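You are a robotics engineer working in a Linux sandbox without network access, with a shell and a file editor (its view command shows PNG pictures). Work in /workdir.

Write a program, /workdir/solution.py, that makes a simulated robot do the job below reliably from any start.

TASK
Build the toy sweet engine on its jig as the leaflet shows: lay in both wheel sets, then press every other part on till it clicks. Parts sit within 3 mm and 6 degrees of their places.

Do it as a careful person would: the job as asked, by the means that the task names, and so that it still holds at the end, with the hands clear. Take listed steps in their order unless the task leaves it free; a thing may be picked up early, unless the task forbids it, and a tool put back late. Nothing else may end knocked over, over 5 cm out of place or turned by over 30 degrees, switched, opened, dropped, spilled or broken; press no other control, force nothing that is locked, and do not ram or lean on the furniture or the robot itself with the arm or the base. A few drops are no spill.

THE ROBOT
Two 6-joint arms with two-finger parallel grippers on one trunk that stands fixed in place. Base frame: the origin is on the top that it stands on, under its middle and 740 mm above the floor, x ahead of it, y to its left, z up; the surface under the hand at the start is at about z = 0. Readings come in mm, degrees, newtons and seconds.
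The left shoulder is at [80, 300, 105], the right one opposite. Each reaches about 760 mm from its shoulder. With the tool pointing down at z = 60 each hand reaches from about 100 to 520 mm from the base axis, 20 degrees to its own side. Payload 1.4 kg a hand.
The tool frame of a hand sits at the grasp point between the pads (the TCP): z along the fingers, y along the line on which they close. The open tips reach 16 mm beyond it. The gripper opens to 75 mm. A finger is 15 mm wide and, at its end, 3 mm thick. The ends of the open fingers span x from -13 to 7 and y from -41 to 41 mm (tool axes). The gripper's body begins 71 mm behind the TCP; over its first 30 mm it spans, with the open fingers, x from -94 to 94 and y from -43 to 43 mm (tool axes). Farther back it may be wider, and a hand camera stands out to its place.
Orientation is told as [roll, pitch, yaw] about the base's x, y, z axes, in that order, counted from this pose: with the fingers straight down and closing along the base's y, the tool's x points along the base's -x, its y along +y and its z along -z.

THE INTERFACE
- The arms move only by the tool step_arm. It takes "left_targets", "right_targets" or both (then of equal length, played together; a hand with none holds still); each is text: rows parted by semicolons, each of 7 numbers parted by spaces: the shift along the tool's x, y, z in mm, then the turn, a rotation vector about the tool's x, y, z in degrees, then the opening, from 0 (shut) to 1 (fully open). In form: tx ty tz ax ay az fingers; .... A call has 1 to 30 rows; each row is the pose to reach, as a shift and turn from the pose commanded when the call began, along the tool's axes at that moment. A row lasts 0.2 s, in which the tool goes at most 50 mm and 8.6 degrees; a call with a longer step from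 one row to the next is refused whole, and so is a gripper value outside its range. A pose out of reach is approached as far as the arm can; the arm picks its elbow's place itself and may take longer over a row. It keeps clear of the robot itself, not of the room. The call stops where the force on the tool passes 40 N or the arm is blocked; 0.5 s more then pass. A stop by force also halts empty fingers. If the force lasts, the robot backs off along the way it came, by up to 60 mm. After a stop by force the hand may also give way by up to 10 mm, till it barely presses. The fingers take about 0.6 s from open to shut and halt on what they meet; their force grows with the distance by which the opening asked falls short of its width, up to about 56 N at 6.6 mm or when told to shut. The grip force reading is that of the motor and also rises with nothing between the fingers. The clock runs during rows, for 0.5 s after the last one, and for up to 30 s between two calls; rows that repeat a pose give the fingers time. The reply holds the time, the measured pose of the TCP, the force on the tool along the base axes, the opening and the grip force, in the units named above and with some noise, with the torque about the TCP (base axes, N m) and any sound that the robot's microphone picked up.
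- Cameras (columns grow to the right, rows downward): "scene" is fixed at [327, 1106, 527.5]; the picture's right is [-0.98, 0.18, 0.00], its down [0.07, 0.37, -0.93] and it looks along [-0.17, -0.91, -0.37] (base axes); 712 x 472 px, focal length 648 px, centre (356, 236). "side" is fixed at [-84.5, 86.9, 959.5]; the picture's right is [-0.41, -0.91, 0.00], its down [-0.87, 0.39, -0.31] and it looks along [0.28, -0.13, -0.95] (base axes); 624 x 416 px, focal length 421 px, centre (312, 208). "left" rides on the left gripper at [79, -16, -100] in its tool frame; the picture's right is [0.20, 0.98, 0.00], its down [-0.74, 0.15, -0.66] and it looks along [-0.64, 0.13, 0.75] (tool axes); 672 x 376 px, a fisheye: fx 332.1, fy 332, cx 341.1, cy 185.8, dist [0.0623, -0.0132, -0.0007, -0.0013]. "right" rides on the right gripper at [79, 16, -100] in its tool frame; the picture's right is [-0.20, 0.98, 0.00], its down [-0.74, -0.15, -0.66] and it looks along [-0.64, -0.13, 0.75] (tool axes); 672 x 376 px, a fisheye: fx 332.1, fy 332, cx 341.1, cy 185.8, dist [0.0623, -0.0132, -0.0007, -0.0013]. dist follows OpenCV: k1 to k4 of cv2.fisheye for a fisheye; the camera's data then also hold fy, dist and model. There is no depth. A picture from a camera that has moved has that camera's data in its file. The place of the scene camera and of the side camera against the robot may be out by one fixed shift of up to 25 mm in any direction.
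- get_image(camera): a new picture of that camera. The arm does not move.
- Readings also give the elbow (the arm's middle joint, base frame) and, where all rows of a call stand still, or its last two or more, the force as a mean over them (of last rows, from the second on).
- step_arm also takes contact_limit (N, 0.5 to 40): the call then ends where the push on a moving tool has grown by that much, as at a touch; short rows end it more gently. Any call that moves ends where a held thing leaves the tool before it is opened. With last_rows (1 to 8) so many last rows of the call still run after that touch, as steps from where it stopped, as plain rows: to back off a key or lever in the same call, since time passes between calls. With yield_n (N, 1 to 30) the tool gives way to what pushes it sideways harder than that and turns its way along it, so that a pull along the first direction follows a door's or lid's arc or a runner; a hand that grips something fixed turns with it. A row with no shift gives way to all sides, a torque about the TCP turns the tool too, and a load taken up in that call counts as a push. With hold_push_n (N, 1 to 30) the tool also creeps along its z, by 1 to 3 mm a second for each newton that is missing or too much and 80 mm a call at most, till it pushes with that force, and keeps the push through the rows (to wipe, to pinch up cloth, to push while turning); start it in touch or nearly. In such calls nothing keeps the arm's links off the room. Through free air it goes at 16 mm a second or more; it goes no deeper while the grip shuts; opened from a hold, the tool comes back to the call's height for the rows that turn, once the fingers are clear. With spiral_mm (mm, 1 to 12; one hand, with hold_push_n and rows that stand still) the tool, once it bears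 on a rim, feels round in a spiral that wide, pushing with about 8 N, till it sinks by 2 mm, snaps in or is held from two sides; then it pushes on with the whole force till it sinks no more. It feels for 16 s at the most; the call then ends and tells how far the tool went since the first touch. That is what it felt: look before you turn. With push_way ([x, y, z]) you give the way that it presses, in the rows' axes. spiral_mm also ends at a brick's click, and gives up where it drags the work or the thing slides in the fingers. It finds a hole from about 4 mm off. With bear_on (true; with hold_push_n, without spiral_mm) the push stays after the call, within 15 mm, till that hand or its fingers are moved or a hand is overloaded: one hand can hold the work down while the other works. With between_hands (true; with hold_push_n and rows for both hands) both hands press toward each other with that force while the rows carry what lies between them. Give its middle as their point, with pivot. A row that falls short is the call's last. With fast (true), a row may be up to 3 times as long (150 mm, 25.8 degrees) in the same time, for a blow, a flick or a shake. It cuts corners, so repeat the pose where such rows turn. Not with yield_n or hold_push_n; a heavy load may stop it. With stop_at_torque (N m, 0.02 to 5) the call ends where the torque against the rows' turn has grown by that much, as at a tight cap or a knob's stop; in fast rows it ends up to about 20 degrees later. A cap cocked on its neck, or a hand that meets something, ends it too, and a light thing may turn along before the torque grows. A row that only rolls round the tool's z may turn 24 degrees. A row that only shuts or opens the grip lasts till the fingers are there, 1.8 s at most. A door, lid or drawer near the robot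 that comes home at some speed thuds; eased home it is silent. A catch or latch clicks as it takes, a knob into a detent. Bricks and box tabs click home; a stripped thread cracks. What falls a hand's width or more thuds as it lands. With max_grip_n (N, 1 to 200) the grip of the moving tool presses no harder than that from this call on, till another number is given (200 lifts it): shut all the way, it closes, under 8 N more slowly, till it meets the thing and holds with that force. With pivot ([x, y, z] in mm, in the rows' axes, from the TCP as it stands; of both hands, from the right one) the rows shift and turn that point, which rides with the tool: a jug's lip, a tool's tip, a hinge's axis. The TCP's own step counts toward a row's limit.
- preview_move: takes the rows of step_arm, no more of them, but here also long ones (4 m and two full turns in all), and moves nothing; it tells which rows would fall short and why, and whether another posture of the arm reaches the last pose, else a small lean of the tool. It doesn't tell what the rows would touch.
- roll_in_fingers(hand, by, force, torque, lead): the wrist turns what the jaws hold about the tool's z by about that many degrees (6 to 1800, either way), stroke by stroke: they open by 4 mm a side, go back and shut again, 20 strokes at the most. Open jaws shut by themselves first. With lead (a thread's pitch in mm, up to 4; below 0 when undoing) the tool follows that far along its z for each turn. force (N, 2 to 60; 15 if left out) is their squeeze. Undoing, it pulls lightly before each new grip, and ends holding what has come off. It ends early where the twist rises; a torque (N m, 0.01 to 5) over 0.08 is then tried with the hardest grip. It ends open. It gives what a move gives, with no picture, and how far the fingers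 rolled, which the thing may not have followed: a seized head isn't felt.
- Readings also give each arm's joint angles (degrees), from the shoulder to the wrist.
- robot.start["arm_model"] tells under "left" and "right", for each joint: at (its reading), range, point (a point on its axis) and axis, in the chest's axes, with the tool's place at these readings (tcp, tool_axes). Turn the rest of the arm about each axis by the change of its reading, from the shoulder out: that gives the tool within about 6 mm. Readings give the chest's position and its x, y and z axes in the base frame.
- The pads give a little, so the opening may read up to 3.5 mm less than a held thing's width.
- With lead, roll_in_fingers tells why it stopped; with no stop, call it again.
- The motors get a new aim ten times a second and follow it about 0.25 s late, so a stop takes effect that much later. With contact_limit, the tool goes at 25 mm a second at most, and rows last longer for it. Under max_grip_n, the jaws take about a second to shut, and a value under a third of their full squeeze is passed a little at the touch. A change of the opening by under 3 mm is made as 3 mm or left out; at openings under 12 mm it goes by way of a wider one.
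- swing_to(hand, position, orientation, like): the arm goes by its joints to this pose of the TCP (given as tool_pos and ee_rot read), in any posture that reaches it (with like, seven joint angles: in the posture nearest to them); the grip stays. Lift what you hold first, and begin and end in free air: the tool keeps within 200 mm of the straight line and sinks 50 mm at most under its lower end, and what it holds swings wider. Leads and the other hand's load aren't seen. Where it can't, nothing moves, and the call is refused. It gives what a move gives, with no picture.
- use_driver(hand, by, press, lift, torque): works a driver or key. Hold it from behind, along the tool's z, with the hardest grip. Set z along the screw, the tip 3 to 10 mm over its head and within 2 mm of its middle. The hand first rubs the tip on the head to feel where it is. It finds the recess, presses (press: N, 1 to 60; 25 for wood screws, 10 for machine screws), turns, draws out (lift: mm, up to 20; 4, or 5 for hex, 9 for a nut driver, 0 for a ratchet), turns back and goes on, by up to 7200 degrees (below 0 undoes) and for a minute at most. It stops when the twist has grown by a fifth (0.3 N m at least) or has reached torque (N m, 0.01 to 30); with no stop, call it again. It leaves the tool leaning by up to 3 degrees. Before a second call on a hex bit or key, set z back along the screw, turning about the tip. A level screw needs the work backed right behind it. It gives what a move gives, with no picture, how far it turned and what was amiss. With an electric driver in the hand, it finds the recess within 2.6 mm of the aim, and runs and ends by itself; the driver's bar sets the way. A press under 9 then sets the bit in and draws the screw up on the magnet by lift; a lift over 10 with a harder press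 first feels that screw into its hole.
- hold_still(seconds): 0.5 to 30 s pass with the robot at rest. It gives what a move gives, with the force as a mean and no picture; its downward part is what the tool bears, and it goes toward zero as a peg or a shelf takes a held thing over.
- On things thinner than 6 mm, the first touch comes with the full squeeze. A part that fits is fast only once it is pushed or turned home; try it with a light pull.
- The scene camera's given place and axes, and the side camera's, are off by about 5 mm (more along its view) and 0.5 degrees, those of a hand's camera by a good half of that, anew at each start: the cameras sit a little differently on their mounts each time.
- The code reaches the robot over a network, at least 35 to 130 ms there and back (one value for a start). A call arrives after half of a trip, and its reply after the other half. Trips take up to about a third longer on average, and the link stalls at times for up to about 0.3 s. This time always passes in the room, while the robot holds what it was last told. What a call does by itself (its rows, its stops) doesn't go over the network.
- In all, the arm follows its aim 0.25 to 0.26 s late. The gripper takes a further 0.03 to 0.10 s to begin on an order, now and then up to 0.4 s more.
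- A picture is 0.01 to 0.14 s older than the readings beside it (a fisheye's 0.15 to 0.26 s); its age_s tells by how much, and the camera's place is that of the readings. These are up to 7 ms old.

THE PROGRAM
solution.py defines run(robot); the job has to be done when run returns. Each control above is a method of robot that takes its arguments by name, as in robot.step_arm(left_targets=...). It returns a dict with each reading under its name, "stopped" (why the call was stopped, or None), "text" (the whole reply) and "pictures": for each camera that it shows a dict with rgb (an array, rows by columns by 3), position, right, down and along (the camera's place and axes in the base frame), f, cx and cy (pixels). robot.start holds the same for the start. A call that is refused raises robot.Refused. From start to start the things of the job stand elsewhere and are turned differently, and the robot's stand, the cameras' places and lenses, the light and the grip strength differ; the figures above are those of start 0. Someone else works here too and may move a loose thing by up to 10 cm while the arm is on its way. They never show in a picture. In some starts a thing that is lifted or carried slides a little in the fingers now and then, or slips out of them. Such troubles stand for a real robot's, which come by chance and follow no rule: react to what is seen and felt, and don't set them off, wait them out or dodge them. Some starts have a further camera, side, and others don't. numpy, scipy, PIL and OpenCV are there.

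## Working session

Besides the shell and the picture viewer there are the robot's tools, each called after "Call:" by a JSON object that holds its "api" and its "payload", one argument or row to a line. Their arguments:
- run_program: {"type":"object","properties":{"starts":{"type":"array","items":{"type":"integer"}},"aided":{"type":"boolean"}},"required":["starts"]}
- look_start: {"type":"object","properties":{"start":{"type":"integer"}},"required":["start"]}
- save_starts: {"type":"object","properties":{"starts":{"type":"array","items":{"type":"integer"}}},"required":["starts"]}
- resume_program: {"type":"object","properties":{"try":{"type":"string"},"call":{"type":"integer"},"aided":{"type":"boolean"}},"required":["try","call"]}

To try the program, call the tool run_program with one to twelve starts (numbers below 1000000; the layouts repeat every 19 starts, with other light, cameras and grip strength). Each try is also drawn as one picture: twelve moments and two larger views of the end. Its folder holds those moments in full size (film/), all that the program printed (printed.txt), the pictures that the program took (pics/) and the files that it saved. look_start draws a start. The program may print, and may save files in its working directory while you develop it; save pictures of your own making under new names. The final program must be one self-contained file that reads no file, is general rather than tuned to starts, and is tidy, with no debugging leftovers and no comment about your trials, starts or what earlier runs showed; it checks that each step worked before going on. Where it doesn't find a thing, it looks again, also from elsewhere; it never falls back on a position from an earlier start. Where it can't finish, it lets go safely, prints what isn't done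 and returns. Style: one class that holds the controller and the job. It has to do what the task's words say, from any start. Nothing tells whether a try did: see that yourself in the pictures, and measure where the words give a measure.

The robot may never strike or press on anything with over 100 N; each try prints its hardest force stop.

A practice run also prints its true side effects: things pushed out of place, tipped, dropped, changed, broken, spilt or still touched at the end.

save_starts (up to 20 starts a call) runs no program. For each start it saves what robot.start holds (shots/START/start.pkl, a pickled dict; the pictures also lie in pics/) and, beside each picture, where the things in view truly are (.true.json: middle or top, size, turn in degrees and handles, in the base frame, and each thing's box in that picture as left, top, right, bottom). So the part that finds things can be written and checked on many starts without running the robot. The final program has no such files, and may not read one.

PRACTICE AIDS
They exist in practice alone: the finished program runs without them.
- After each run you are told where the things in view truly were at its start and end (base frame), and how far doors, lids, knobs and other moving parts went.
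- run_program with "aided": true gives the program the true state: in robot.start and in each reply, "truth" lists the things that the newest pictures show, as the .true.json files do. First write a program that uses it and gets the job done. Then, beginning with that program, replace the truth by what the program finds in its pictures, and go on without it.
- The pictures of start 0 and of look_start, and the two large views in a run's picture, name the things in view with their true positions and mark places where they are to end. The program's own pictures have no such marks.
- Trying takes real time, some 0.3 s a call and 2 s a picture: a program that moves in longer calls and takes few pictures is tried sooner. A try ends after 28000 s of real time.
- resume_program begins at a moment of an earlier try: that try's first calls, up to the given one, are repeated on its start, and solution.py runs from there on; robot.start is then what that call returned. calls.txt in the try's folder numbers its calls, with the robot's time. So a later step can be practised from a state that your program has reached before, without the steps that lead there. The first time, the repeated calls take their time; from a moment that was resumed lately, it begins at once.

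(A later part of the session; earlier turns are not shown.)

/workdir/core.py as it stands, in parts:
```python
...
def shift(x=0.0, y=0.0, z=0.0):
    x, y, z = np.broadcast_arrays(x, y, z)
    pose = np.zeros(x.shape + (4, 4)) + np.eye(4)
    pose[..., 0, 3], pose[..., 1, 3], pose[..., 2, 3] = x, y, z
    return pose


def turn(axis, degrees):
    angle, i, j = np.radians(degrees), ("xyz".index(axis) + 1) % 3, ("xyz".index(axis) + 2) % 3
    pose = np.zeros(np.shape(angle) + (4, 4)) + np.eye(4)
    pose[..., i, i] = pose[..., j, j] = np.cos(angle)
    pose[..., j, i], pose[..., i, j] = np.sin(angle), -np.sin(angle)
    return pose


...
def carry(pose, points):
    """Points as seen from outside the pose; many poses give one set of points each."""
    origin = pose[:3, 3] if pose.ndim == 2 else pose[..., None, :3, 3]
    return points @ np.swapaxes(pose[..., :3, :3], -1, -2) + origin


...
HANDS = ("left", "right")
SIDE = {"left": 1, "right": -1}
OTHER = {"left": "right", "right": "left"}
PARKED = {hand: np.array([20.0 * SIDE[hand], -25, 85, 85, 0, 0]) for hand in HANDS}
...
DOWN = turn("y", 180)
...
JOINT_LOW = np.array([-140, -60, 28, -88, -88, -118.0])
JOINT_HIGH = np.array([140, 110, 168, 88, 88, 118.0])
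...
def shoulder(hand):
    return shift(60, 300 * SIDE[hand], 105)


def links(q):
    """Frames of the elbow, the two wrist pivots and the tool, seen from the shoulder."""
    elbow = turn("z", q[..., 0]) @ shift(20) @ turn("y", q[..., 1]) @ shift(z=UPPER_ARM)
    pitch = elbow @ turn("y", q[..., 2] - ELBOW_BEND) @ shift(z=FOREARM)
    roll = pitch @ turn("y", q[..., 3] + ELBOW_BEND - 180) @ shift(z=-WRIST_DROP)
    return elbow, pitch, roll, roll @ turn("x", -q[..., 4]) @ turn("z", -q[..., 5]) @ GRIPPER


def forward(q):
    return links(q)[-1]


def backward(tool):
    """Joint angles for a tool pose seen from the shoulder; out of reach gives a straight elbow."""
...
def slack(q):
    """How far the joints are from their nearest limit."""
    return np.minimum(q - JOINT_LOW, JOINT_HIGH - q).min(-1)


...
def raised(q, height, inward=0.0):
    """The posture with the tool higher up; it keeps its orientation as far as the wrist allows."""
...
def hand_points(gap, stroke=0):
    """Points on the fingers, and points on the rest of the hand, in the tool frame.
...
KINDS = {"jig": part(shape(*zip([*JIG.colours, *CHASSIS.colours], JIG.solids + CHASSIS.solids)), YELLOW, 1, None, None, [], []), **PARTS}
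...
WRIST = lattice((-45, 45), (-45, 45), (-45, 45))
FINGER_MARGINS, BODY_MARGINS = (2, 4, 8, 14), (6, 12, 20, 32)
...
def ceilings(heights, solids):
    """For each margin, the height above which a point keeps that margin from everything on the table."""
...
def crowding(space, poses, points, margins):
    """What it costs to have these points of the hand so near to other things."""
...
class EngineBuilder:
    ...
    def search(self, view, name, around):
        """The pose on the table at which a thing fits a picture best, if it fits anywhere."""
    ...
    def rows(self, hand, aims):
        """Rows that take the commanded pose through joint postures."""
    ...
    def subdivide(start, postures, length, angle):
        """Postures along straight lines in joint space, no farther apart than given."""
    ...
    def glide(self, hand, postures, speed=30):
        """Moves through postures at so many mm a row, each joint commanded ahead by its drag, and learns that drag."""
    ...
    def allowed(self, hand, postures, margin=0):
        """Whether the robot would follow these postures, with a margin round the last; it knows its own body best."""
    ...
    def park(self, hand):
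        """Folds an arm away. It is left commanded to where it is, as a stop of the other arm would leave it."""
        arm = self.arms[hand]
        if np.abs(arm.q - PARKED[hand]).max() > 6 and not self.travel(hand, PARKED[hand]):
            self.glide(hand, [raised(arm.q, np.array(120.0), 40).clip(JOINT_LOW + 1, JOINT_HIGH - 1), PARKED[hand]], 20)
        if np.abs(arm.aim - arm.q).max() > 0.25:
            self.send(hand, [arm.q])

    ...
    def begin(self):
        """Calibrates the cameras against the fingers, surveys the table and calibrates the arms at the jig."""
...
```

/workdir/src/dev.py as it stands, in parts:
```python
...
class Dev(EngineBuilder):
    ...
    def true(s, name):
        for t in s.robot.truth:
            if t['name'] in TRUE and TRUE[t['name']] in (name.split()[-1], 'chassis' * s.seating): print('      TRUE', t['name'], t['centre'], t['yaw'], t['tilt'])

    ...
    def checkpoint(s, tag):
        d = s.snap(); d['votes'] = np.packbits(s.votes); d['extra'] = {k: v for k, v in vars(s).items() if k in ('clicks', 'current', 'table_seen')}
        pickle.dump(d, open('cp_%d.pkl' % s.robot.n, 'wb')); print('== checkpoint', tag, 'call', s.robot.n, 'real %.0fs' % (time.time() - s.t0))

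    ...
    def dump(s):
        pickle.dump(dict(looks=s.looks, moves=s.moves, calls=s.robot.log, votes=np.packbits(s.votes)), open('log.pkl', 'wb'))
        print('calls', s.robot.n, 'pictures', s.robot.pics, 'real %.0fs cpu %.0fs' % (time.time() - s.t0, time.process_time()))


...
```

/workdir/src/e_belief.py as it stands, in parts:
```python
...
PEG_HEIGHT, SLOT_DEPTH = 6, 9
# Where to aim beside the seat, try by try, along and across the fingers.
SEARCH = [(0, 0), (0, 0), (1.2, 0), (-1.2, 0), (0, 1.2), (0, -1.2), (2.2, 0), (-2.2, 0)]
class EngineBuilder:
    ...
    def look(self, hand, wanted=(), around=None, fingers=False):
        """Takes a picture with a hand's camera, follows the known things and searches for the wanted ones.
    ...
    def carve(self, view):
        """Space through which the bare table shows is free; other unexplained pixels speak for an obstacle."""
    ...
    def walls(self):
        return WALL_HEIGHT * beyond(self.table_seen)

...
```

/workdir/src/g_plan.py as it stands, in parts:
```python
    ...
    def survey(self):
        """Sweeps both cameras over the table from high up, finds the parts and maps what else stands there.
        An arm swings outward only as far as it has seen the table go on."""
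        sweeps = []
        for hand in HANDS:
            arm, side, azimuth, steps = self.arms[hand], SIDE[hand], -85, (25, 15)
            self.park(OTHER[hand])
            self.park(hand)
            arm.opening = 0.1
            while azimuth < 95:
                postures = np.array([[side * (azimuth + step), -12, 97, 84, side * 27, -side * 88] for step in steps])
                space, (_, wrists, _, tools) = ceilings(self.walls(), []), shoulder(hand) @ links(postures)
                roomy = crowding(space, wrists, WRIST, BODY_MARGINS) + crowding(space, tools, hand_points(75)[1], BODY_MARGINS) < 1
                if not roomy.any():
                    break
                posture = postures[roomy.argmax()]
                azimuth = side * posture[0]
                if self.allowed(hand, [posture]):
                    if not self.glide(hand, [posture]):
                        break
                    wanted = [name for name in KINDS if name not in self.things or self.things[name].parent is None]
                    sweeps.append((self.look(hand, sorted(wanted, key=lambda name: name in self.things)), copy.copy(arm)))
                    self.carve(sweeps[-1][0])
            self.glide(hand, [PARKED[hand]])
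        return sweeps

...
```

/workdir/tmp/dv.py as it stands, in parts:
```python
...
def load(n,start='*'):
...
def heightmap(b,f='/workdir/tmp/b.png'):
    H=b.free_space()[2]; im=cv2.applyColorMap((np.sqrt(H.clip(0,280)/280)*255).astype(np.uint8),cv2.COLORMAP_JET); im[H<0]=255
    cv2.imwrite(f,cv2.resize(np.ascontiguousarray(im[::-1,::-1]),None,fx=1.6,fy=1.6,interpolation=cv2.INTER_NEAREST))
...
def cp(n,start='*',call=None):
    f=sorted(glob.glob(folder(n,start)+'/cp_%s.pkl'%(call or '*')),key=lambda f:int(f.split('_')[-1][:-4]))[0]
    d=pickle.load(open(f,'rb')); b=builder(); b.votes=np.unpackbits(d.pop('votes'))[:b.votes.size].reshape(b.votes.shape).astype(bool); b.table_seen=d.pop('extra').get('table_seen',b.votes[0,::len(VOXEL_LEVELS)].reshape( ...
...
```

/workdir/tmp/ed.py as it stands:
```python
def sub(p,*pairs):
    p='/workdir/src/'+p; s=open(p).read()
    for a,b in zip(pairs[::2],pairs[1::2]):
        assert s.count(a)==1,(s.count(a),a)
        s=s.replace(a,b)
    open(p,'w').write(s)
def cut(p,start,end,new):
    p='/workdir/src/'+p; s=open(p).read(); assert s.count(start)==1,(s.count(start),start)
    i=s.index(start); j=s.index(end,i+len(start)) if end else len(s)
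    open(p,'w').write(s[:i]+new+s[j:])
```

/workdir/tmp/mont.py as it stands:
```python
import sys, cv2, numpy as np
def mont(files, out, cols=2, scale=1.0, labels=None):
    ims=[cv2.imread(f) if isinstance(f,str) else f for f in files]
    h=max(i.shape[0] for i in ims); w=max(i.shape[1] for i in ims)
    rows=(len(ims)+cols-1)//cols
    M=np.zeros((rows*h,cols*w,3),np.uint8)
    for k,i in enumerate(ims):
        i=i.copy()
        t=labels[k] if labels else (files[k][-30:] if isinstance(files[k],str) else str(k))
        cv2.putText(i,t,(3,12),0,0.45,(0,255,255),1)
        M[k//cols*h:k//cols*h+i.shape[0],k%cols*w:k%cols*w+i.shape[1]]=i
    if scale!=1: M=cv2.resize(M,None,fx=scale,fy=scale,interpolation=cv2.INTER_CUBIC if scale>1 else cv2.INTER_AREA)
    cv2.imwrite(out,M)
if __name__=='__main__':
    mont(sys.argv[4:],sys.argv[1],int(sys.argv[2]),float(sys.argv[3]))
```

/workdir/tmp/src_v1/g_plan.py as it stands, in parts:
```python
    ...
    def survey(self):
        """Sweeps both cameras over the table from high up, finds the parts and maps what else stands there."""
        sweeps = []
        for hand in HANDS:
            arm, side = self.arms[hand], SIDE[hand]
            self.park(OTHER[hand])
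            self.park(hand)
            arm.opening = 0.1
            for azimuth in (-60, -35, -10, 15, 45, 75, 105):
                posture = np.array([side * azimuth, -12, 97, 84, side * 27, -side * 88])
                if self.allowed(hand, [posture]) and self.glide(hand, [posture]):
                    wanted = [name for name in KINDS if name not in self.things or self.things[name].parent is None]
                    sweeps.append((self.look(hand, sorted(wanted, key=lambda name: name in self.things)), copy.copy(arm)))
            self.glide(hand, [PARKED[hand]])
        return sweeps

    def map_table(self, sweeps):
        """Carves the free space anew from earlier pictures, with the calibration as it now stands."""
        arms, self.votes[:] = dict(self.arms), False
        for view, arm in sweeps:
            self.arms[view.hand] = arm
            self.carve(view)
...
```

View /workdir/tmp/a.png

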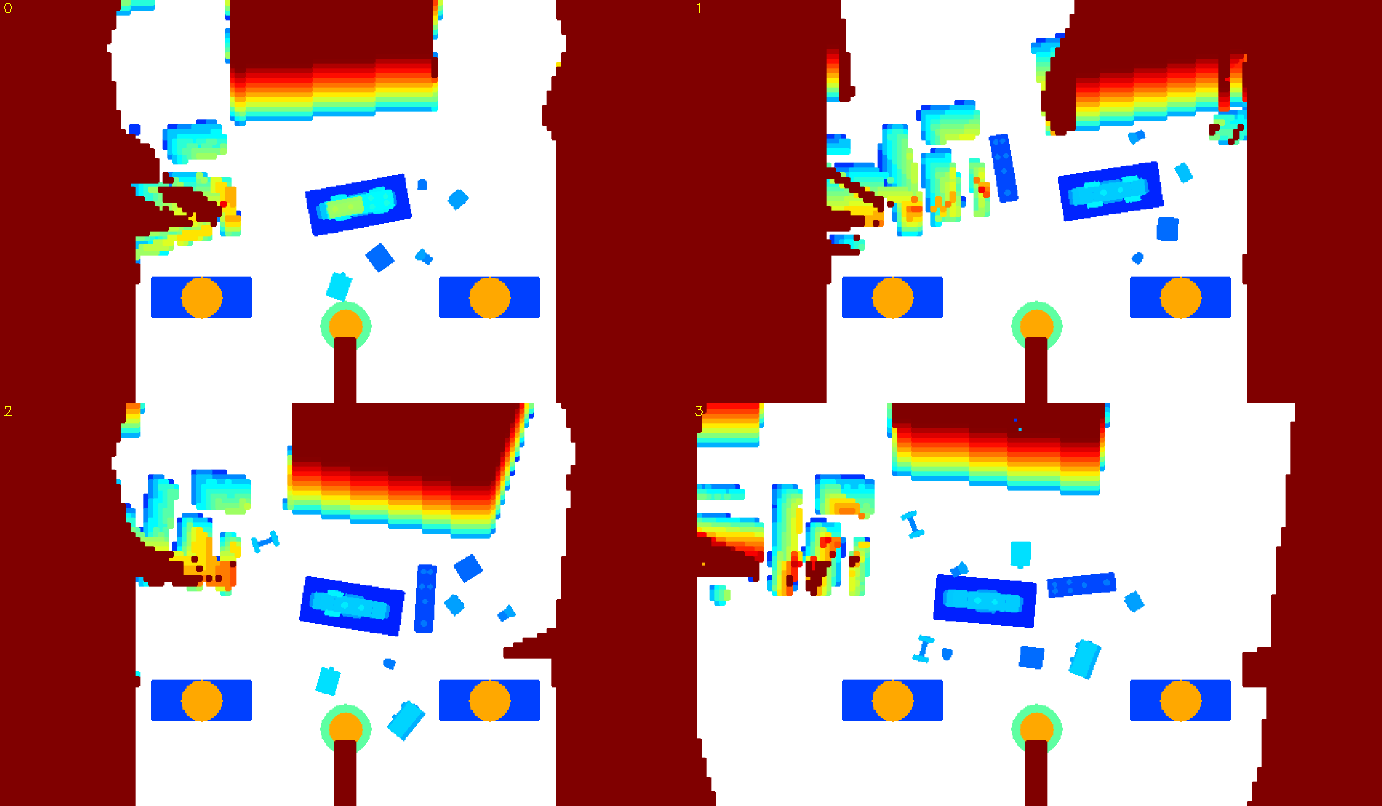

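```bash
cd /workdir && cat > tmp/p.py <<'E'
from ed import *
cut('g_plan.py','            arm, side, azimuth, steps =','            self.glide(hand, [PARKED[hand]])\n        return sweeps','''            arm, side = self.arms[hand], SIDE[hand]
            self.park(OTHER[hand])
            self.park(hand)
            arm.opening = 0.1
            for azimuth, facing in SWEEP:
                posture = np.array([side * azimuth, -12, 97, 84, side * facing * 27, -side * facing * 88])
                _, wrists, _, tools = shoulder(hand) @ links(np.array(self.subdivide(arm.q, [posture], 30, 15)))
                space = ceilings(self.walls(), [])
                cramped = crowding(space, wrists, WRIST, BODY_MARGINS) + crowding(space, tools, hand_points(75)[1], BODY_MARGINS) >= 1
                if (azimuth > 0 and cramped.any()) or not self.allowed(hand, [posture]):
                    continue
                if not self.glide(hand, [posture]):
                    break
                wanted = [name for name in KINDS if name not in self.things or self.things[name].parent is None]
                sweeps.append((self.look(hand, sorted(wanted, key=lambda name: name in self.things)), copy.copy(arm)))
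                self.carve(sweeps[-1][0])
''')
sub('e_belief.py','''# Where to aim beside''','''# The survey: how far the arm is swung outward, and whether its camera faces inward (1) or outward (-1).
SWEEP = [(-60, 1), (-35, 1), (-10, 1), (-60, -1), (-35, -1), (-10, -1), (15, -1), (40, -1), (65, -1),
         (115, 1), (90, 1), (65, 1), (45, 1), (20, 1)]
# Where to aim beside''')
E
cd tmp && python3 p.py && cd .. && cat > tmp/e6.py <<'E'


def experiment(b):
    import re
    b.begin(); b.checkpoint('begun')
    for h in HANDS: b.park(h)
    rng = np.random.default_rng(int(abs(b.state.sum()) * 1e5)); data = []
    while len(data) < 330:
        h = HANDS[rng.integers(2)]; what = rng.choice(3, p=[.5, .3, .2]); c = [np.zeros(2), shoulder(h)[:2, 3], shoulder(OTHER[h])[:2, 3]][what]
        a = np.radians(rng.uniform(-100, 100)); z = rng.uniform(17, 45) if rng.random() < .75 else rng.uniform(45, 160)
        R = turn('z', rng.uniform(0, 360)) @ turn('y', rng.uniform(-45, 45)) @ DOWN; d = np.linspace(260, 20, 49)
        T = shift(c[0] + d * np.cos(a), c[1] + d * np.sin(a), z) @ R; q = backward(inv(shoulder(h)) @ T); gap = rng.uniform(20, 66)
        P = carry(T, np.vstack(hand_points(gap))); near = np.where(P[..., 2] < 200, norm(P[..., :2] - c, axis=2), 999).min(1)
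        ok = np.flatnonzero((slack(q) > 1) & (np.minimum.accumulate(near) < 115))
        if len(ok) < 8 or near[ok[0]] < 80 or near[ok].min() > 70: continue
        ok = ok[:22]; b.arms[h].opening = gap / 75
        lead = b.subdivide(b.arms[h].aim, [raised(q[ok[0]], np.array(60.)).clip(JOINT_LOW, JOINT_HIGH)], 1, 1); lead = [lead[k] for k in np.linspace(0, len(lead) - 1, 8).astype(int)[1:]]
        try: t = b.robot.robot.preview_move(**{h + '_targets': b.rows(h, lead + list(q[ok]))})['text']
        except b.robot.Refused as e: t = 'REFUSED ' + str(e)
        data.append((h, what, gap, q[ok], t))
    pickle.dump(data, open('previews.pkl', 'wb')); print(' ' * 2400)
E
./mk.sh tmp/e6.py
```

```text
(no output)
```

Call:
{"api": "run_program", "payload": {
  "starts": [9,11,13,16,17,18],
  "aided": true
}}

```text
start 9: the program ran to its end; ended at 209 s after 434 calls; force stops 0; side effects: none; picture: runs/019_start9/film.png
truly, at the start (base frame, mm): wheel set middle [221.0, 199.0, 14.0], turned -82.0 degrees; wheel set middle [311.0, 214.0, 14.0], turned -108.0 degrees; engine deck middle [408.0, 28.0, 8.0], turned 93.0 degrees; sweet-filled boiler middle [249.0, -213.0, 15.0], turned -133.0 degrees; engine cab middle [164.0, -47.0, 16.0], turned 123.0 degrees; cab roof middle [377.0, -91.0, 7.0], turned 81.0 degrees; coal bunker middle [325.0, 89.0, 11.0], turned 67.0 degrees; engine chimney middle [118.0, -147.0, 9.0], turned -2.0 degrees; steam dome middle [164.0, 123.0, 8.0], turned -172.0 degrees; hopper lid middle [421.0, 344.0, 15.0], turned -86.0 degrees; straw magazine middle [279.0, 293.0, 32.0], turned 4.0 degrees; spill pan middle [283.0, 369.0, 9.0], turned 4.0 degrees; filling nozzle middle [399.0, 458.0, 20.0], turned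 -86.0 degrees; filling nozzle middle [353.0, 454.0, 20.0], turned -86.0 degrees; filling nozzle middle [307.0, 451.0, 20.0], turned -86.0 degrees; nozzle drying block middle [307.0, 451.0, 12.0], turned 4.0 degrees
truly, at the end (base frame, mm): wheel set middle [221.0, 199.0, 14.0], turned -82.0 degrees; wheel set middle [311.0, 214.0, 14.0], turned -108.0 degrees; engine deck middle [408.0, 28.0, 8.0], turned 93.0 degrees; sweet-filled boiler middle [249.0, -213.0, 15.0], turned -133.0 degrees; engine cab middle [164.0, -47.0, 16.0], turned 123.0 degrees; cab roof middle [377.0, -91.0, 7.0], turned 81.0 degrees; coal bunker middle [325.0, 89.0, 11.0], turned 67.0 degrees; engine chimney middle [118.0, -147.0, 9.0], turned -2.0 degrees; steam dome middle [164.0, 123.0, 8.0], turned -172.0 degrees; filling nozzle middle [261.0, 447.0, 20.0], turned -86.0 degrees; straw magazine middle [279.0, 293.0, 32.0], turned 4.0 degrees; filling nozzle middle [307.0, 451.0, 20.0], turned -86.0 degrees; spill pan middle [283.0, 369.0, 9.0], turned 4.0 degrees; nozzle drying block middle [307.0, 451.0, 12.0], turned 4.0 degrees; filling nozzle middle [353.0, 454.0, 20.0], turned -86.0 degrees; filling nozzle middle [399.0, 458.0, 20.0], turned -86.0 degrees
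5 0.15]
== checkpoint begun call 101 real 169s
                                                                                                                                                                                                                                                                                                                                                                                                                                                                                                                                                                                                                                                                                                                                                                                                                                                                                                                                                                                                                                                                                                                                                                                                                                                                                                                                                                                                                                                                                                                                                                                                                                                                                                                                                                                                                                                                                                                                                                                                                                                                                                                                                                                                                                                                                                                                                                                                                                                 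                                               
calls 104 pictures 29 real 226s cpu 39s
NOTES [] []

start 11: the program ran to its end; ended at 200 s after 424 calls; force stops 0; side effects: none; picture: runs/019_start11/film.png
truly, at the start (base frame, mm): wheel set middle [157.0, 149.0, 14.0], turned -123.0 degrees; wheel set middle [295.0, 178.0, 14.0], turned -80.0 degrees; engine deck middle [271.0, -169.0, 8.0], turned -4.0 degrees; sweet-filled boiler middle [22.0, -123.0, 15.0], turned 141.0 degrees; engine cab middle [104.0, 35.0, 16.0], turned 74.0 degrees; cab roof middle [333.0, -258.0, 7.0], turned 121.0 degrees; coal bunker middle [257.0, -229.0, 11.0], turned -50.0 degrees; engine chimney middle [237.0, -336.0, 9.0], turned 121.0 degrees; steam dome middle [137.0, -91.0, 8.0], turned 72.0 degrees; spill pan middle [369.0, 312.0, 9.0], turned -10.0 degrees; straw magazine middle [347.0, 240.0, 32.0], turned -10.0 degrees; filling nozzle middle [412.0, 386.0, 20.0], turned -100.0 degrees; filling nozzle middle [367.0, 394.0, 20.0], turned -100.0 degrees; nozzle drying block middle [412.0, 386.0, 12.0], turned -10.0 degrees; hopper lid middle [497.0, 255.0, 15.0], turned -100.0 degrees; filling nozzle middle [503.0, 371.0, 20.0], turned -100.0 degrees
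truly, at the end (base frame, mm): wheel set middle [157.0, 149.0, 14.0], turned -123.0 degrees; wheel set middle [295.0, 178.0, 14.0], turned -80.0 degrees; engine deck middle [271.0, -169.0, 8.0], turned -4.0 degrees; sweet-filled boiler middle [22.0, -123.0, 15.0], turned 141.0 degrees; engine cab middle [104.0, 35.0, 16.0], turned 74.0 degrees; cab roof middle [333.0, -258.0, 7.0], turned 121.0 degrees; coal bunker middle [257.0, -229.0, 11.0], turned -50.0 degrees; engine chimney middle [237.0, -336.0, 9.0], turned 121.0 degrees; steam dome middle [137.0, -91.0, 8.0], turned 72.0 degrees; straw magazine middle [347.0, 240.0, 32.0], turned -10.0 degrees; spill pan middle [369.0, 312.0, 9.0], turned -10.0 degrees; nozzle drying block middle [412.0, 386.0, 12.0], turned -10.0 degrees; hopper lid middle [497.0, 255.0, 15.0], turned -100.0 degrees; powder stirrer middle [528.0, 539.0, 12.0], turned -100.0 degrees; leaflet middle [524.0, -106.0, 133.0], turned -99.0 degrees
.15 0.15]
== checkpoint begun call 90 real 160s
                                                                                                                                                                                                                                                                                                                                                                                                                                                                                                                                                                                                                                                                                                                                                                                                                                                                                                                                                                                                                                                                                                                                                                                                                                                                                                                                                                                                                   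                                                                                                                                                                                                                                                                                                                                                                                                                                                                                                                                                                                                                                                                                                                                                                                                                                                                                                                                                                                                                                                                             
calls 94 pictures 25 real 215s cpu 42s
NOTES [] []

start 13: the program ran to its end; ended at 172 s after 402 calls; force stops 0; side effects: none; picture: runs/019_start13/film.png
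truly, at the start (base frame, mm): wheel set middle [139.0, -97.0, 14.0], turned -62.0 degrees; wheel set middle [193.0, -4.0, 14.0], turned -48.0 degrees; engine deck middle [329.0, 63.0, 8.0], turned 9.0 degrees; sweet-filled boiler middle [400.0, -415.0, 15.0], turned -92.0 degrees; engine cab middle [108.0, -454.0, 16.0], turned -92.0 degrees; cab roof middle [198.0, -277.0, 7.0], turned 177.0 degrees; coal bunker middle [317.0, -316.0, 11.0], turned 119.0 degrees; engine chimney middle [391.0, -215.0, 9.0], turned -67.0 degrees; steam dome middle [139.0, -214.0, 8.0], turned -37.0 degrees; filling nozzle middle [394.0, 284.0, 20.0], turned -82.0 degrees; filling nozzle middle [348.0, 278.0, 20.0], turned -82.0 degrees; filling nozzle middle [303.0, 271.0, 20.0], turned -82.0 degrees; leaflet middle [524.0, -228.0, 133.0], turned -82.0 degrees; nozzle drying block middle [303.0, 271.0, 12.0], turned 8.0 degrees; hopper lid middle [423.0, 172.0, 15.0], turned -82.0 degrees; filling nozzle middle [257.0, 265.0, 20.0], turned -82.0 degrees
truly, at the end (base frame, mm): wheel set middle [139.0, -97.0, 14.0], turned -62.0 degrees; wheel set middle [193.0, -4.0, 14.0], turned -48.0 degrees; engine deck middle [329.0, 63.0, 8.0], turned 9.0 degrees; sweet-filled boiler middle [400.0, -415.0, 15.0], turned -92.0 degrees; engine cab middle [108.0, -454.0, 16.0], turned -92.0 degrees; cab roof middle [198.0, -277.0, 7.0], turned 177.0 degrees; coal bunker middle [317.0, -316.0, 11.0], turned 119.0 degrees; engine chimney middle [391.0, -215.0, 9.0], turned -67.0 degrees; steam dome middle [139.0, -214.0, 8.0], turned -37.0 degrees; filling nozzle middle [257.0, 265.0, 20.0], turned -82.0 degrees; filling nozzle middle [212.0, 258.0, 20.0], turned -82.0 degrees; filling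 nozzle middle [303.0, 271.0, 20.0], turned -82.0 degrees; filling nozzle middle [348.0, 278.0, 20.0], turned -82.0 degrees; nozzle drying block middle [303.0, 271.0, 12.0], turned 8.0 degrees; filling nozzle middle [394.0, 284.0, 20.0], turned -82.0 degrees; powder stirrer middle [366.0, 452.0, 12.0], turned -82.0 degrees
.15 0.15]
== checkpoint begun call 71 real 141s
                                                                                                                                                                                                                                                                                                                                                                                                                                                                                                                                                                                                                                                                                                                                                                                                                                                                                                                                                                                                                                                                                                                                                                                                                                                                                                                                                                                                                                                                                                                                                                                                                                                                                                                                                                                                                                                                                                                                                                                                                                                                                                           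                                                                                                                                                                                                                                                                                                                                                                                     
calls 72 pictures 20 real 195s cpu 36s
NOTES [] []

start 16: the program ran to its end; ended at 191 s after 422 calls; force stops 0; side effects: none; picture: runs/019_start16/film.png
truly, at the start (base frame, mm): wheel set middle [191.0, 198.0, 14.0], turned -115.0 degrees; wheel set middle [331.0, 191.0, 14.0], turned -92.0 degrees; engine deck middle [388.0, 48.0, 8.0], turned -86.0 degrees; sweet-filled boiler middle [107.0, -48.0, 15.0], turned -16.0 degrees; engine cab middle [216.0, -150.0, 16.0], turned -72.0 degrees; cab roof middle [120.0, -180.0, 7.0], turned 49.0 degrees; coal bunker middle [372.0, -137.0, 11.0], turned -55.0 degrees; engine chimney middle [320.0, -74.0, 9.0], turned -46.0 degrees; steam dome middle [270.0, 183.0, 8.0], turned -96.0 degrees; hopper lid middle [404.0, 357.0, 15.0], turned -88.0 degrees; straw magazine middle [261.0, 311.0, 32.0], turned 2.0 degrees; spill pan middle [267.0, 386.0, 9.0], turned 2.0 degrees; filling nozzle middle [386.0, 471.0, 20.0], turned -88.0 degrees; filling nozzle middle [340.0, 469.0, 20.0], turned -88.0 degrees; filling nozzle middle [294.0, 467.0, 20.0], turned -88.0 degrees; nozzle drying block middle [294.0, 467.0, 12.0], turned 2.0 degrees
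truly, at the end (base frame, mm): wheel set middle [191.0, 198.0, 14.0], turned -115.0 degrees; wheel set middle [331.0, 191.0, 14.0], turned -92.0 degrees; engine deck middle [388.0, 48.0, 8.0], turned -86.0 degrees; sweet-filled boiler middle [107.0, -48.0, 15.0], turned -16.0 degrees; engine cab middle [216.0, -150.0, 16.0], turned -72.0 degrees; cab roof middle [120.0, -180.0, 7.0], turned 49.0 degrees; coal bunker middle [372.0, -137.0, 11.0], turned -55.0 degrees; engine chimney middle [320.0, -74.0, 9.0], turned -46.0 degrees; steam dome middle [270.0, 183.0, 8.0], turned -96.0 degrees; straw magazine middle [261.0, 311.0, 32.0], turned 2.0 degrees; spill pan middle [267.0, 386.0, 9.0], turned 2.0 degrees; hopper lid middle [404.0, 357.0, 15.0], turned -88.0 degrees; engine chassis middle [227.0, 46.0, 24.0], turned -88.0 degrees
.15 0.15]
== checkpoint begun call 87 real 161s
                                                                                                                                                                                                                                                                                                                                                                                                                                                                                                                                                                                                                                                                                                                                                                                                                                                                                                                                                                                                                                                                                                                                                                                                                                                                                                                                                                                                                                                                                                                                                             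                                                                                                                                                                                                                                                                                                                                                                                                                                                                                                                                                                                                                                                                                                                                                                                                                                                                                                                                   
calls 92 pictures 24 real 209s cpu 37s
NOTES [] []

start 17: the program ran to its end; ended at 186 s after 419 calls; force stops 0; side effects: none; picture: runs/019_start17/film.png
truly, at the start (base frame, mm): wheel set middle [138.0, 144.0, 14.0], turned -106.0 degrees; wheel set middle [198.0, 249.0, 14.0], turned -100.0 degrees; engine deck middle [318.0, 22.0, 8.0], turned -89.0 degrees; sweet-filled boiler middle [216.0, -295.0, 15.0], turned 68.0 degrees; engine cab middle [377.0, 78.0, 16.0], turned 97.0 degrees; cab roof middle [277.0, -127.0, 7.0], turned 13.0 degrees; coal bunker middle [356.0, -146.0, 11.0], turned -38.0 degrees; engine chimney middle [304.0, -213.0, 9.0], turned 140.0 degrees; steam dome middle [309.0, 180.0, 8.0], turned 6.0 degrees; hopper lid middle [387.0, 365.0, 15.0], turned -84.0 degrees; straw magazine middle [247.0, 310.0, 32.0], turned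 6.0 degrees; spill pan middle [250.0, 386.0, 9.0], turned 6.0 degrees; filling nozzle middle [363.0, 478.0, 20.0], turned -84.0 degrees; filling nozzle middle [317.0, 473.0, 20.0], turned -84.0 degrees; filling nozzle middle [271.0, 469.0, 20.0], turned -84.0 degrees; nozzle drying block middle [271.0, 469.0, 12.0], turned 6.0 degrees
truly, at the end (base frame, mm): wheel set middle [138.0, 144.0, 14.0], turned -106.0 degrees; wheel set middle [198.0, 249.0, 14.0], turned -100.0 degrees; engine deck middle [318.0, 22.0, 8.0], turned -89.0 degrees; sweet-filled boiler middle [216.0, -295.0, 15.0], turned 68.0 degrees; engine cab middle [377.0, 78.0, 16.0], turned 97.0 degrees; cab roof middle [277.0, -127.0, 7.0], turned 13.0 degrees; coal bunker middle [356.0, -146.0, 11.0], turned -38.0 degrees; engine chimney middle [304.0, -213.0, 9.0], turned 140.0 degrees; steam dome middle [309.0, 180.0, 8.0], turned 6.0 degrees; straw magazine middle [247.0, 310.0, 32.0], turned 6.0 degrees; filling nozzle middle [226.0, 464.0, 20.0], turned -84.0 degrees; filling nozzle middle [180.0, 460.0, 20.0], turned -84.0 degrees; spill pan middle [250.0, 386.0, 9.0], turned 6.0 degrees; filling nozzle middle [317.0, 473.0, 20.0], turned -84.0 degrees; nozzle drying block middle [271.0, 469.0, 12.0], turned 6.0 degrees; filling nozzle middle [363.0, 478.0, 20.0], turned -84.0 degrees
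.15 0.15]
== checkpoint begun call 86 real 160s
                                                                                                                                                                                                                                                                                                                                                                                                                                                                                                                                                                                                                                                                                                                                                                                                                                                                                                                                                                                                                                                                                                                                                                                                                                                                                                                                                                                                                                                                                                                                                                                                                                                                                                                                                                                                                                                                                                                                                                                                                                                                                                                                                                                                                                                                                                                                                                                                                                                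                                                
calls 89 pictures 24 real 209s cpu 38s
NOTES [] []

start 18: the program ran to its end; ended at 177 s after 412 calls; force stops 0; side effects: none; picture: runs/019_start18/film.png
truly, at the start (base frame, mm): wheel set middle [121.0, 161.0, 14.0], turned -74.0 degrees; wheel set middle [275.0, 197.0, 14.0], turned -86.0 degrees; engine deck middle [380.0, -36.0, 8.0], turned 120.0 degrees; sweet-filled boiler middle [116.0, 55.0, 15.0], turned 9.0 degrees; engine cab middle [181.0, -127.0, 16.0], turned -24.0 degrees; cab roof middle [328.0, -194.0, 7.0], turned 12.0 degrees; coal bunker middle [396.0, 133.0, 11.0], turned 171.0 degrees; engine chimney middle [311.0, 88.0, 9.0], turned 149.0 degrees; steam dome middle [271.0, -232.0, 8.0], turned -159.0 degrees; hopper lid middle [422.0, 369.0, 15.0], turned -86.0 degrees; straw magazine middle [280.0, 319.0, 32.0], turned 4.0 degrees; spill pan middle [285.0, 395.0, 9.0], turned 4.0 degrees; filling nozzle middle [401.0, 483.0, 20.0], turned -86.0 degrees; filling nozzle middle [355.0, 480.0, 20.0], turned -86.0 degrees; filling nozzle middle [309.0, 477.0, 20.0], turned -86.0 degrees; nozzle drying block middle [309.0, 477.0, 12.0], turned 4.0 degrees
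truly, at the end (base frame, mm): wheel set middle [121.0, 161.0, 14.0], turned -74.0 degrees; wheel set middle [275.0, 197.0, 14.0], turned -86.0 degrees; engine deck middle [380.0, -36.0, 8.0], turned 120.0 degrees; sweet-filled boiler middle [116.0, 55.0, 15.0], turned 9.0 degrees; engine cab middle [181.0, -127.0, 16.0], turned -24.0 degrees; cab roof middle [328.0, -194.0, 7.0], turned 12.0 degrees; coal bunker middle [396.0, 133.0, 11.0], turned 171.0 degrees; engine chimney middle [311.0, 88.0, 9.0], turned 149.0 degrees; steam dome middle [271.0, -232.0, 8.0], turned -159.0 degrees; straw magazine middle [280.0, 319.0, 32.0], turned 4.0 degrees; filling nozzle middle [217.0, 470.0, 20.0], turned -86.0 degrees; spill pan middle [285.0, 395.0, 9.0], turned 4.0 degrees; nozzle drying block middle [309.0, 477.0, 12.0], turned 4.0 degrees; filling nozzle middle [355.0, 480.0, 20.0], turned -86.0 degrees; hopper lid middle [422.0, 369.0, 15.0], turned -86.0 degrees; engine chassis middle [252.0, 54.0, 24.0], turned -86.0 degrees
.15 0.15]
== checkpoint begun call 79 real 142s
                                                                                                                                                                                                                                                                                                                                                                                                                                                                                                                                                                                                                                                                                                                                                                                                                                                                                                                                                                                                                                                                                                                                                                                                                                                                                                                                                       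                                                                                                                                                                                                                                                                                                                                                                                                                                                                                                                                                                                                                                                                                                                                                                                                                                                                                                                                                                                                                                                                                                                                         
calls 82 pictures 22 real 192s cpu 31s
NOTES [] []
```

```bash
cd /workdir && for s in 9 11 13 16 17 18; do grep "^  look" runs/019_start$s/printed.txt | awk '{printf "%s ",$4}'; grep -c " on None" runs/019_start$s/printed.txt; done; cat > tmp/t.py <<'E'
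from dv import *
for s in (9,11,13,16,17,18):
    G=load(19,s); print(s,' '.join('%s%d%s'%(L['hand'][0],L['before']['arms'][L['hand']].q[0]*SIDE[L['hand']],'io'[int(L['before']['arms'][L['hand']].q[4]*SIDE[L['hand']]<0)]) for L in G['looks'] if len(L['wanted'])>3))
    heightmap(cp(19,s),'/workdir/tmp/h%d.png'%s)
mont([cv2.resize(cv2.imread('/workdir/tmp/h%d.png'%s),None,fx=.5,fy=.5) for s in (9,11,13,16,17,18)],'/workdir/tmp/a.png',3,1)
G=load(19,18); mont([L['picture']['rgb'][:,:,::-1].copy() for L in G['looks'][5:9]],'/workdir/tmp/b.png',2,1)
E
python3 tmp/t.py
cat > tmp/pv.py <<'E'
from dv import *
import re
D=[]; skip=0
for f in glob.glob('/workdir/runs/019*/previews.pkl'):
    for h,what,gap,q,t in pickle.load(open(f,'rb')):
        m=re.search(r'\(row (\d+): ([^;]*); short by ([\d.]+)',t)
        if 'REFUSED' in t or (m and int(m[1])<=7): skip+=1; continue
        D.append(Record(h=h,what=what,gap=gap,q=q,k=int(m[1])-8 if m else len(q),why=m[2] if m else None,short=float(m[3]) if m else 0))
if __name__=='__main__':
    from collections import Counter
    print(len(D),skip,Counter((d.what,d.why,d.k==0) for d in D), Counter(d.short for d in D if d.k>0).most_common(8))
E
python3 tmp/pv.py
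```

```text
l r l l l l l l l l l l l l l l r r r r r r r r r r l l l 10
l r l l l l l l l r r r r r r r r r r r r r r l l 10
l r l l l l l l l l r r r r r r r r r r 10
l r l l l l l l l r r r r r r r r r r r r l l l 10
l r l l l l l l l r r r r r r r r r r r r l l l 10
l r l l l l l l l r r r r r r r r r r l l l 10
9 l-58i l-34i l-9i l-60o l-35o l-9o l15o l39o l64o l114i l89i l64i l44i l19i r-60i r-34i r-10i r-59o r-34o r-10o r20i
11 l-59i l-35i l-9i l-60o l-34o l-10o l19i r-60i r-34i r-9i r-59o r-34o r-9o r15o r40o r65i r45i r20i
13 l-60i l-34i l-9i l-59o l-35o l-9o l45i l19i r-59i r-35i r-10i r-60o r-34o r-9o r20i
16 l-60i l-34i l-10i l-59o l-34o l-10o l19i r-59i r-34i r-9i r-60o r-34o r-9o r15o r45i r20i
17 l-60i l-34i l-9i l-60o l-35o l-10o l20i r-59i r-34i r-9i r-60o r-35o r-10o r15o r45i r19i
18 l-60i l-34i l-9i l-59o l-35o l-9o l19i r-60i r-35i r-10i r-60o r-34o r-10o r20i
1823 157 Counter({(1, "the arm would meet the robot's body", False): 643, (0, "the arm would meet the robot's body", False): 505, (0, None, False): 349, (1, None, False): 96, (0, "the arm would meet the robot's body", True): 91, (2, "the arm would meet the robot's body", False): 54, (2, 'the arm would meet the other arm', False): 37, (0, 'the arm would meet the other arm', True): 18, (2, None, False): 15, (1, "the arm would meet the robot's body", True): 12, (2, "the arm would meet the robot's body", True): 3}) [(0, 460), (5.0, 268), (6.0, 263), (4.0, 249), (7.0, 243), (3.0, 119), (8.0, 91), (9.0, 4)]
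```

View /workdir/tmp/a.png

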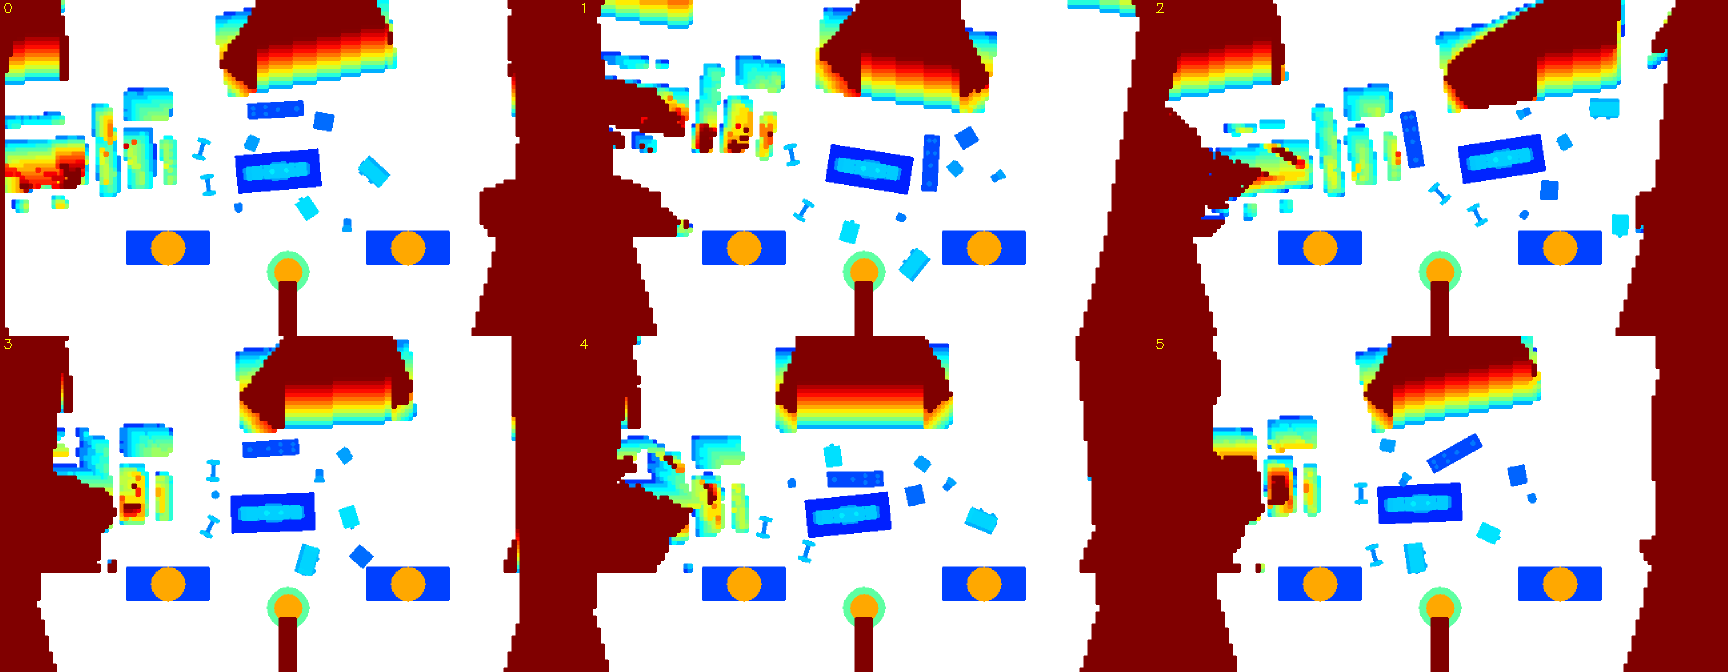

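View /workdir/tmp/b.png

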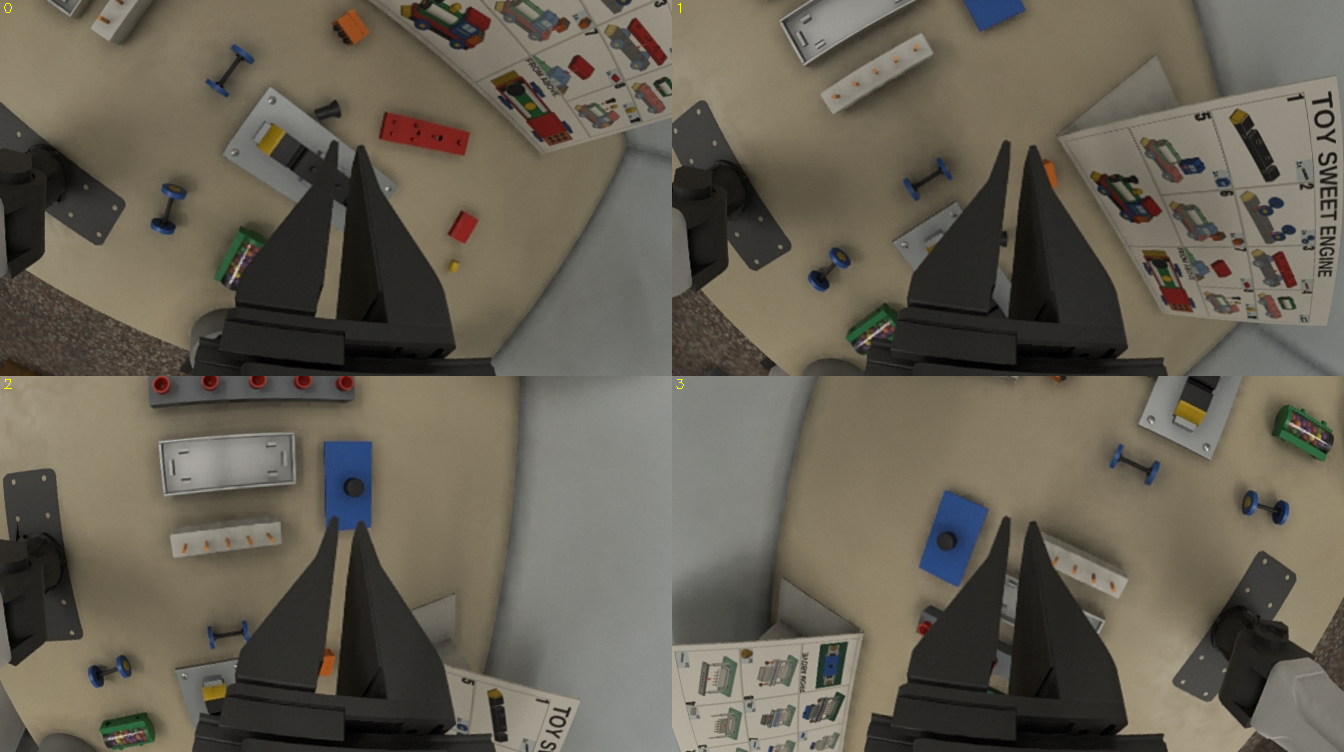

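```bash
cd /workdir && python3 - <<'E'
import json,glob
seen={}
for f in glob.glob('shots/*/pics/*.true.json'):
    d=json.load(open(f))
    for t in (d if isinstance(d,list) else d.get('things',[])):
        seen.setdefault(t['name'],(t.get('size'),t.get('centre') or t.get('middle'),f[6:8]))
for k,v in seen.items(): print(k,v)
E
cat > tmp/t.py <<'E'
from pv import *
ims=[]
for what in (0,1):
  for part in (0,1):
    X=[];Y=[]
    im=np.full((640,640,3),255,np.uint8)
    for d in D:
        if d.what!=what or d.k==0: continue
        c=[np.zeros(2),shoulder(d.h)[:2,3]][what]
        T=shoulder(d.h)@forward(d.q[d.k-1])
        P=carry(T,np.vstack(hand_points(d.gap)))-(*c,0)
        if part==0:
            for p in P: cv2.circle(im,(int(norm(p[:2])*4),int(640-p[2]*2)),1,(200,0,0),-1)
        else:
            for p in P:
                cv2.circle(im,(int(320-p[1]*3*(SIDE[d.h] if what else 1)),int(320-p[0]*3)),1,(200,0,0) if p[2]<25 else (0,160,0) if p[2]<80 else (0,0,220) if p[2]<160 else (0,0,0),-1)
    if part==0:
        for r in range(0,160,20): cv2.line(im,(r*4,0),(r*4,640),(200,200,200)); cv2.putText(im,str(r),(r*4,635),0,.4,0)
        for z in range(0,320,20): cv2.line(im,(0,640-2*z),(640,640-2*z),(200,200,200)); cv2.putText(im,str(z),(0,640-2*z),0,.4,0)
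    else:
        for r in (20,40,60,80,100): cv2.circle(im,(320,320),r*3,(180,180,180))
    ims.append(im)
mont(ims,'/workdir/tmp/a.png',2,1)
E
python3 tmp/t.py
```

```text
wheel set ([28.0, 49.0, 28.0], [134.0, 138.0, 14.0], '3/')
engine deck ([136.0, 34.0, 15.0], [360.0, -50.0, 8.0], '3/')
sweet-filled boiler ([70.0, 30.0, 45.0], [321.0, -327.0, 15.0], '3/')
engine cab ([36.0, 32.0, 52.0], [269.0, -139.0, 16.0], '3/')
cab roof ([43.0, 38.0, 13.0], [182.0, -191.0, 7.0], '3/')
coal bunker ([21.0, 32.0, 26.0], [99.0, 37.0, 11.0], '3/')
engine chimney ([21.0, 21.0, 27.0], [215.0, -326.0, 9.0], '3/')
steam dome ([15.0, 15.0, 19.0], [388.0, 169.0, 8.0], '3/')
hopper lid ([105.0, 59.0, 30.0], [414.0, 336.0, 15.0], '3/')
straw magazine ([112.0, 24.0, 64.0], [272.0, 287.0, 32.0], '3/')
spill pan ([140.0, 56.0, 18.0], [278.0, 363.0, 9.0], '3/')
filling nozzle ([16.0, 16.0, 32.0], [394.0, 450.0, 20.0], '3/')
nozzle drying block ([212.0, 34.0, 24.0], [303.0, 444.0, 12.0], '3/')
leaflet ([420.0, 193.0, 265.0], [524.0, -228.0, 133.0], '13')
engine chassis ([146.0, 30.0, 20.0], [262.0, 112.0, 24.0], '7/')
powder stirrer ([130.0, 24.0, 24.0], [495.0, 357.0, 12.0], '4/')
```

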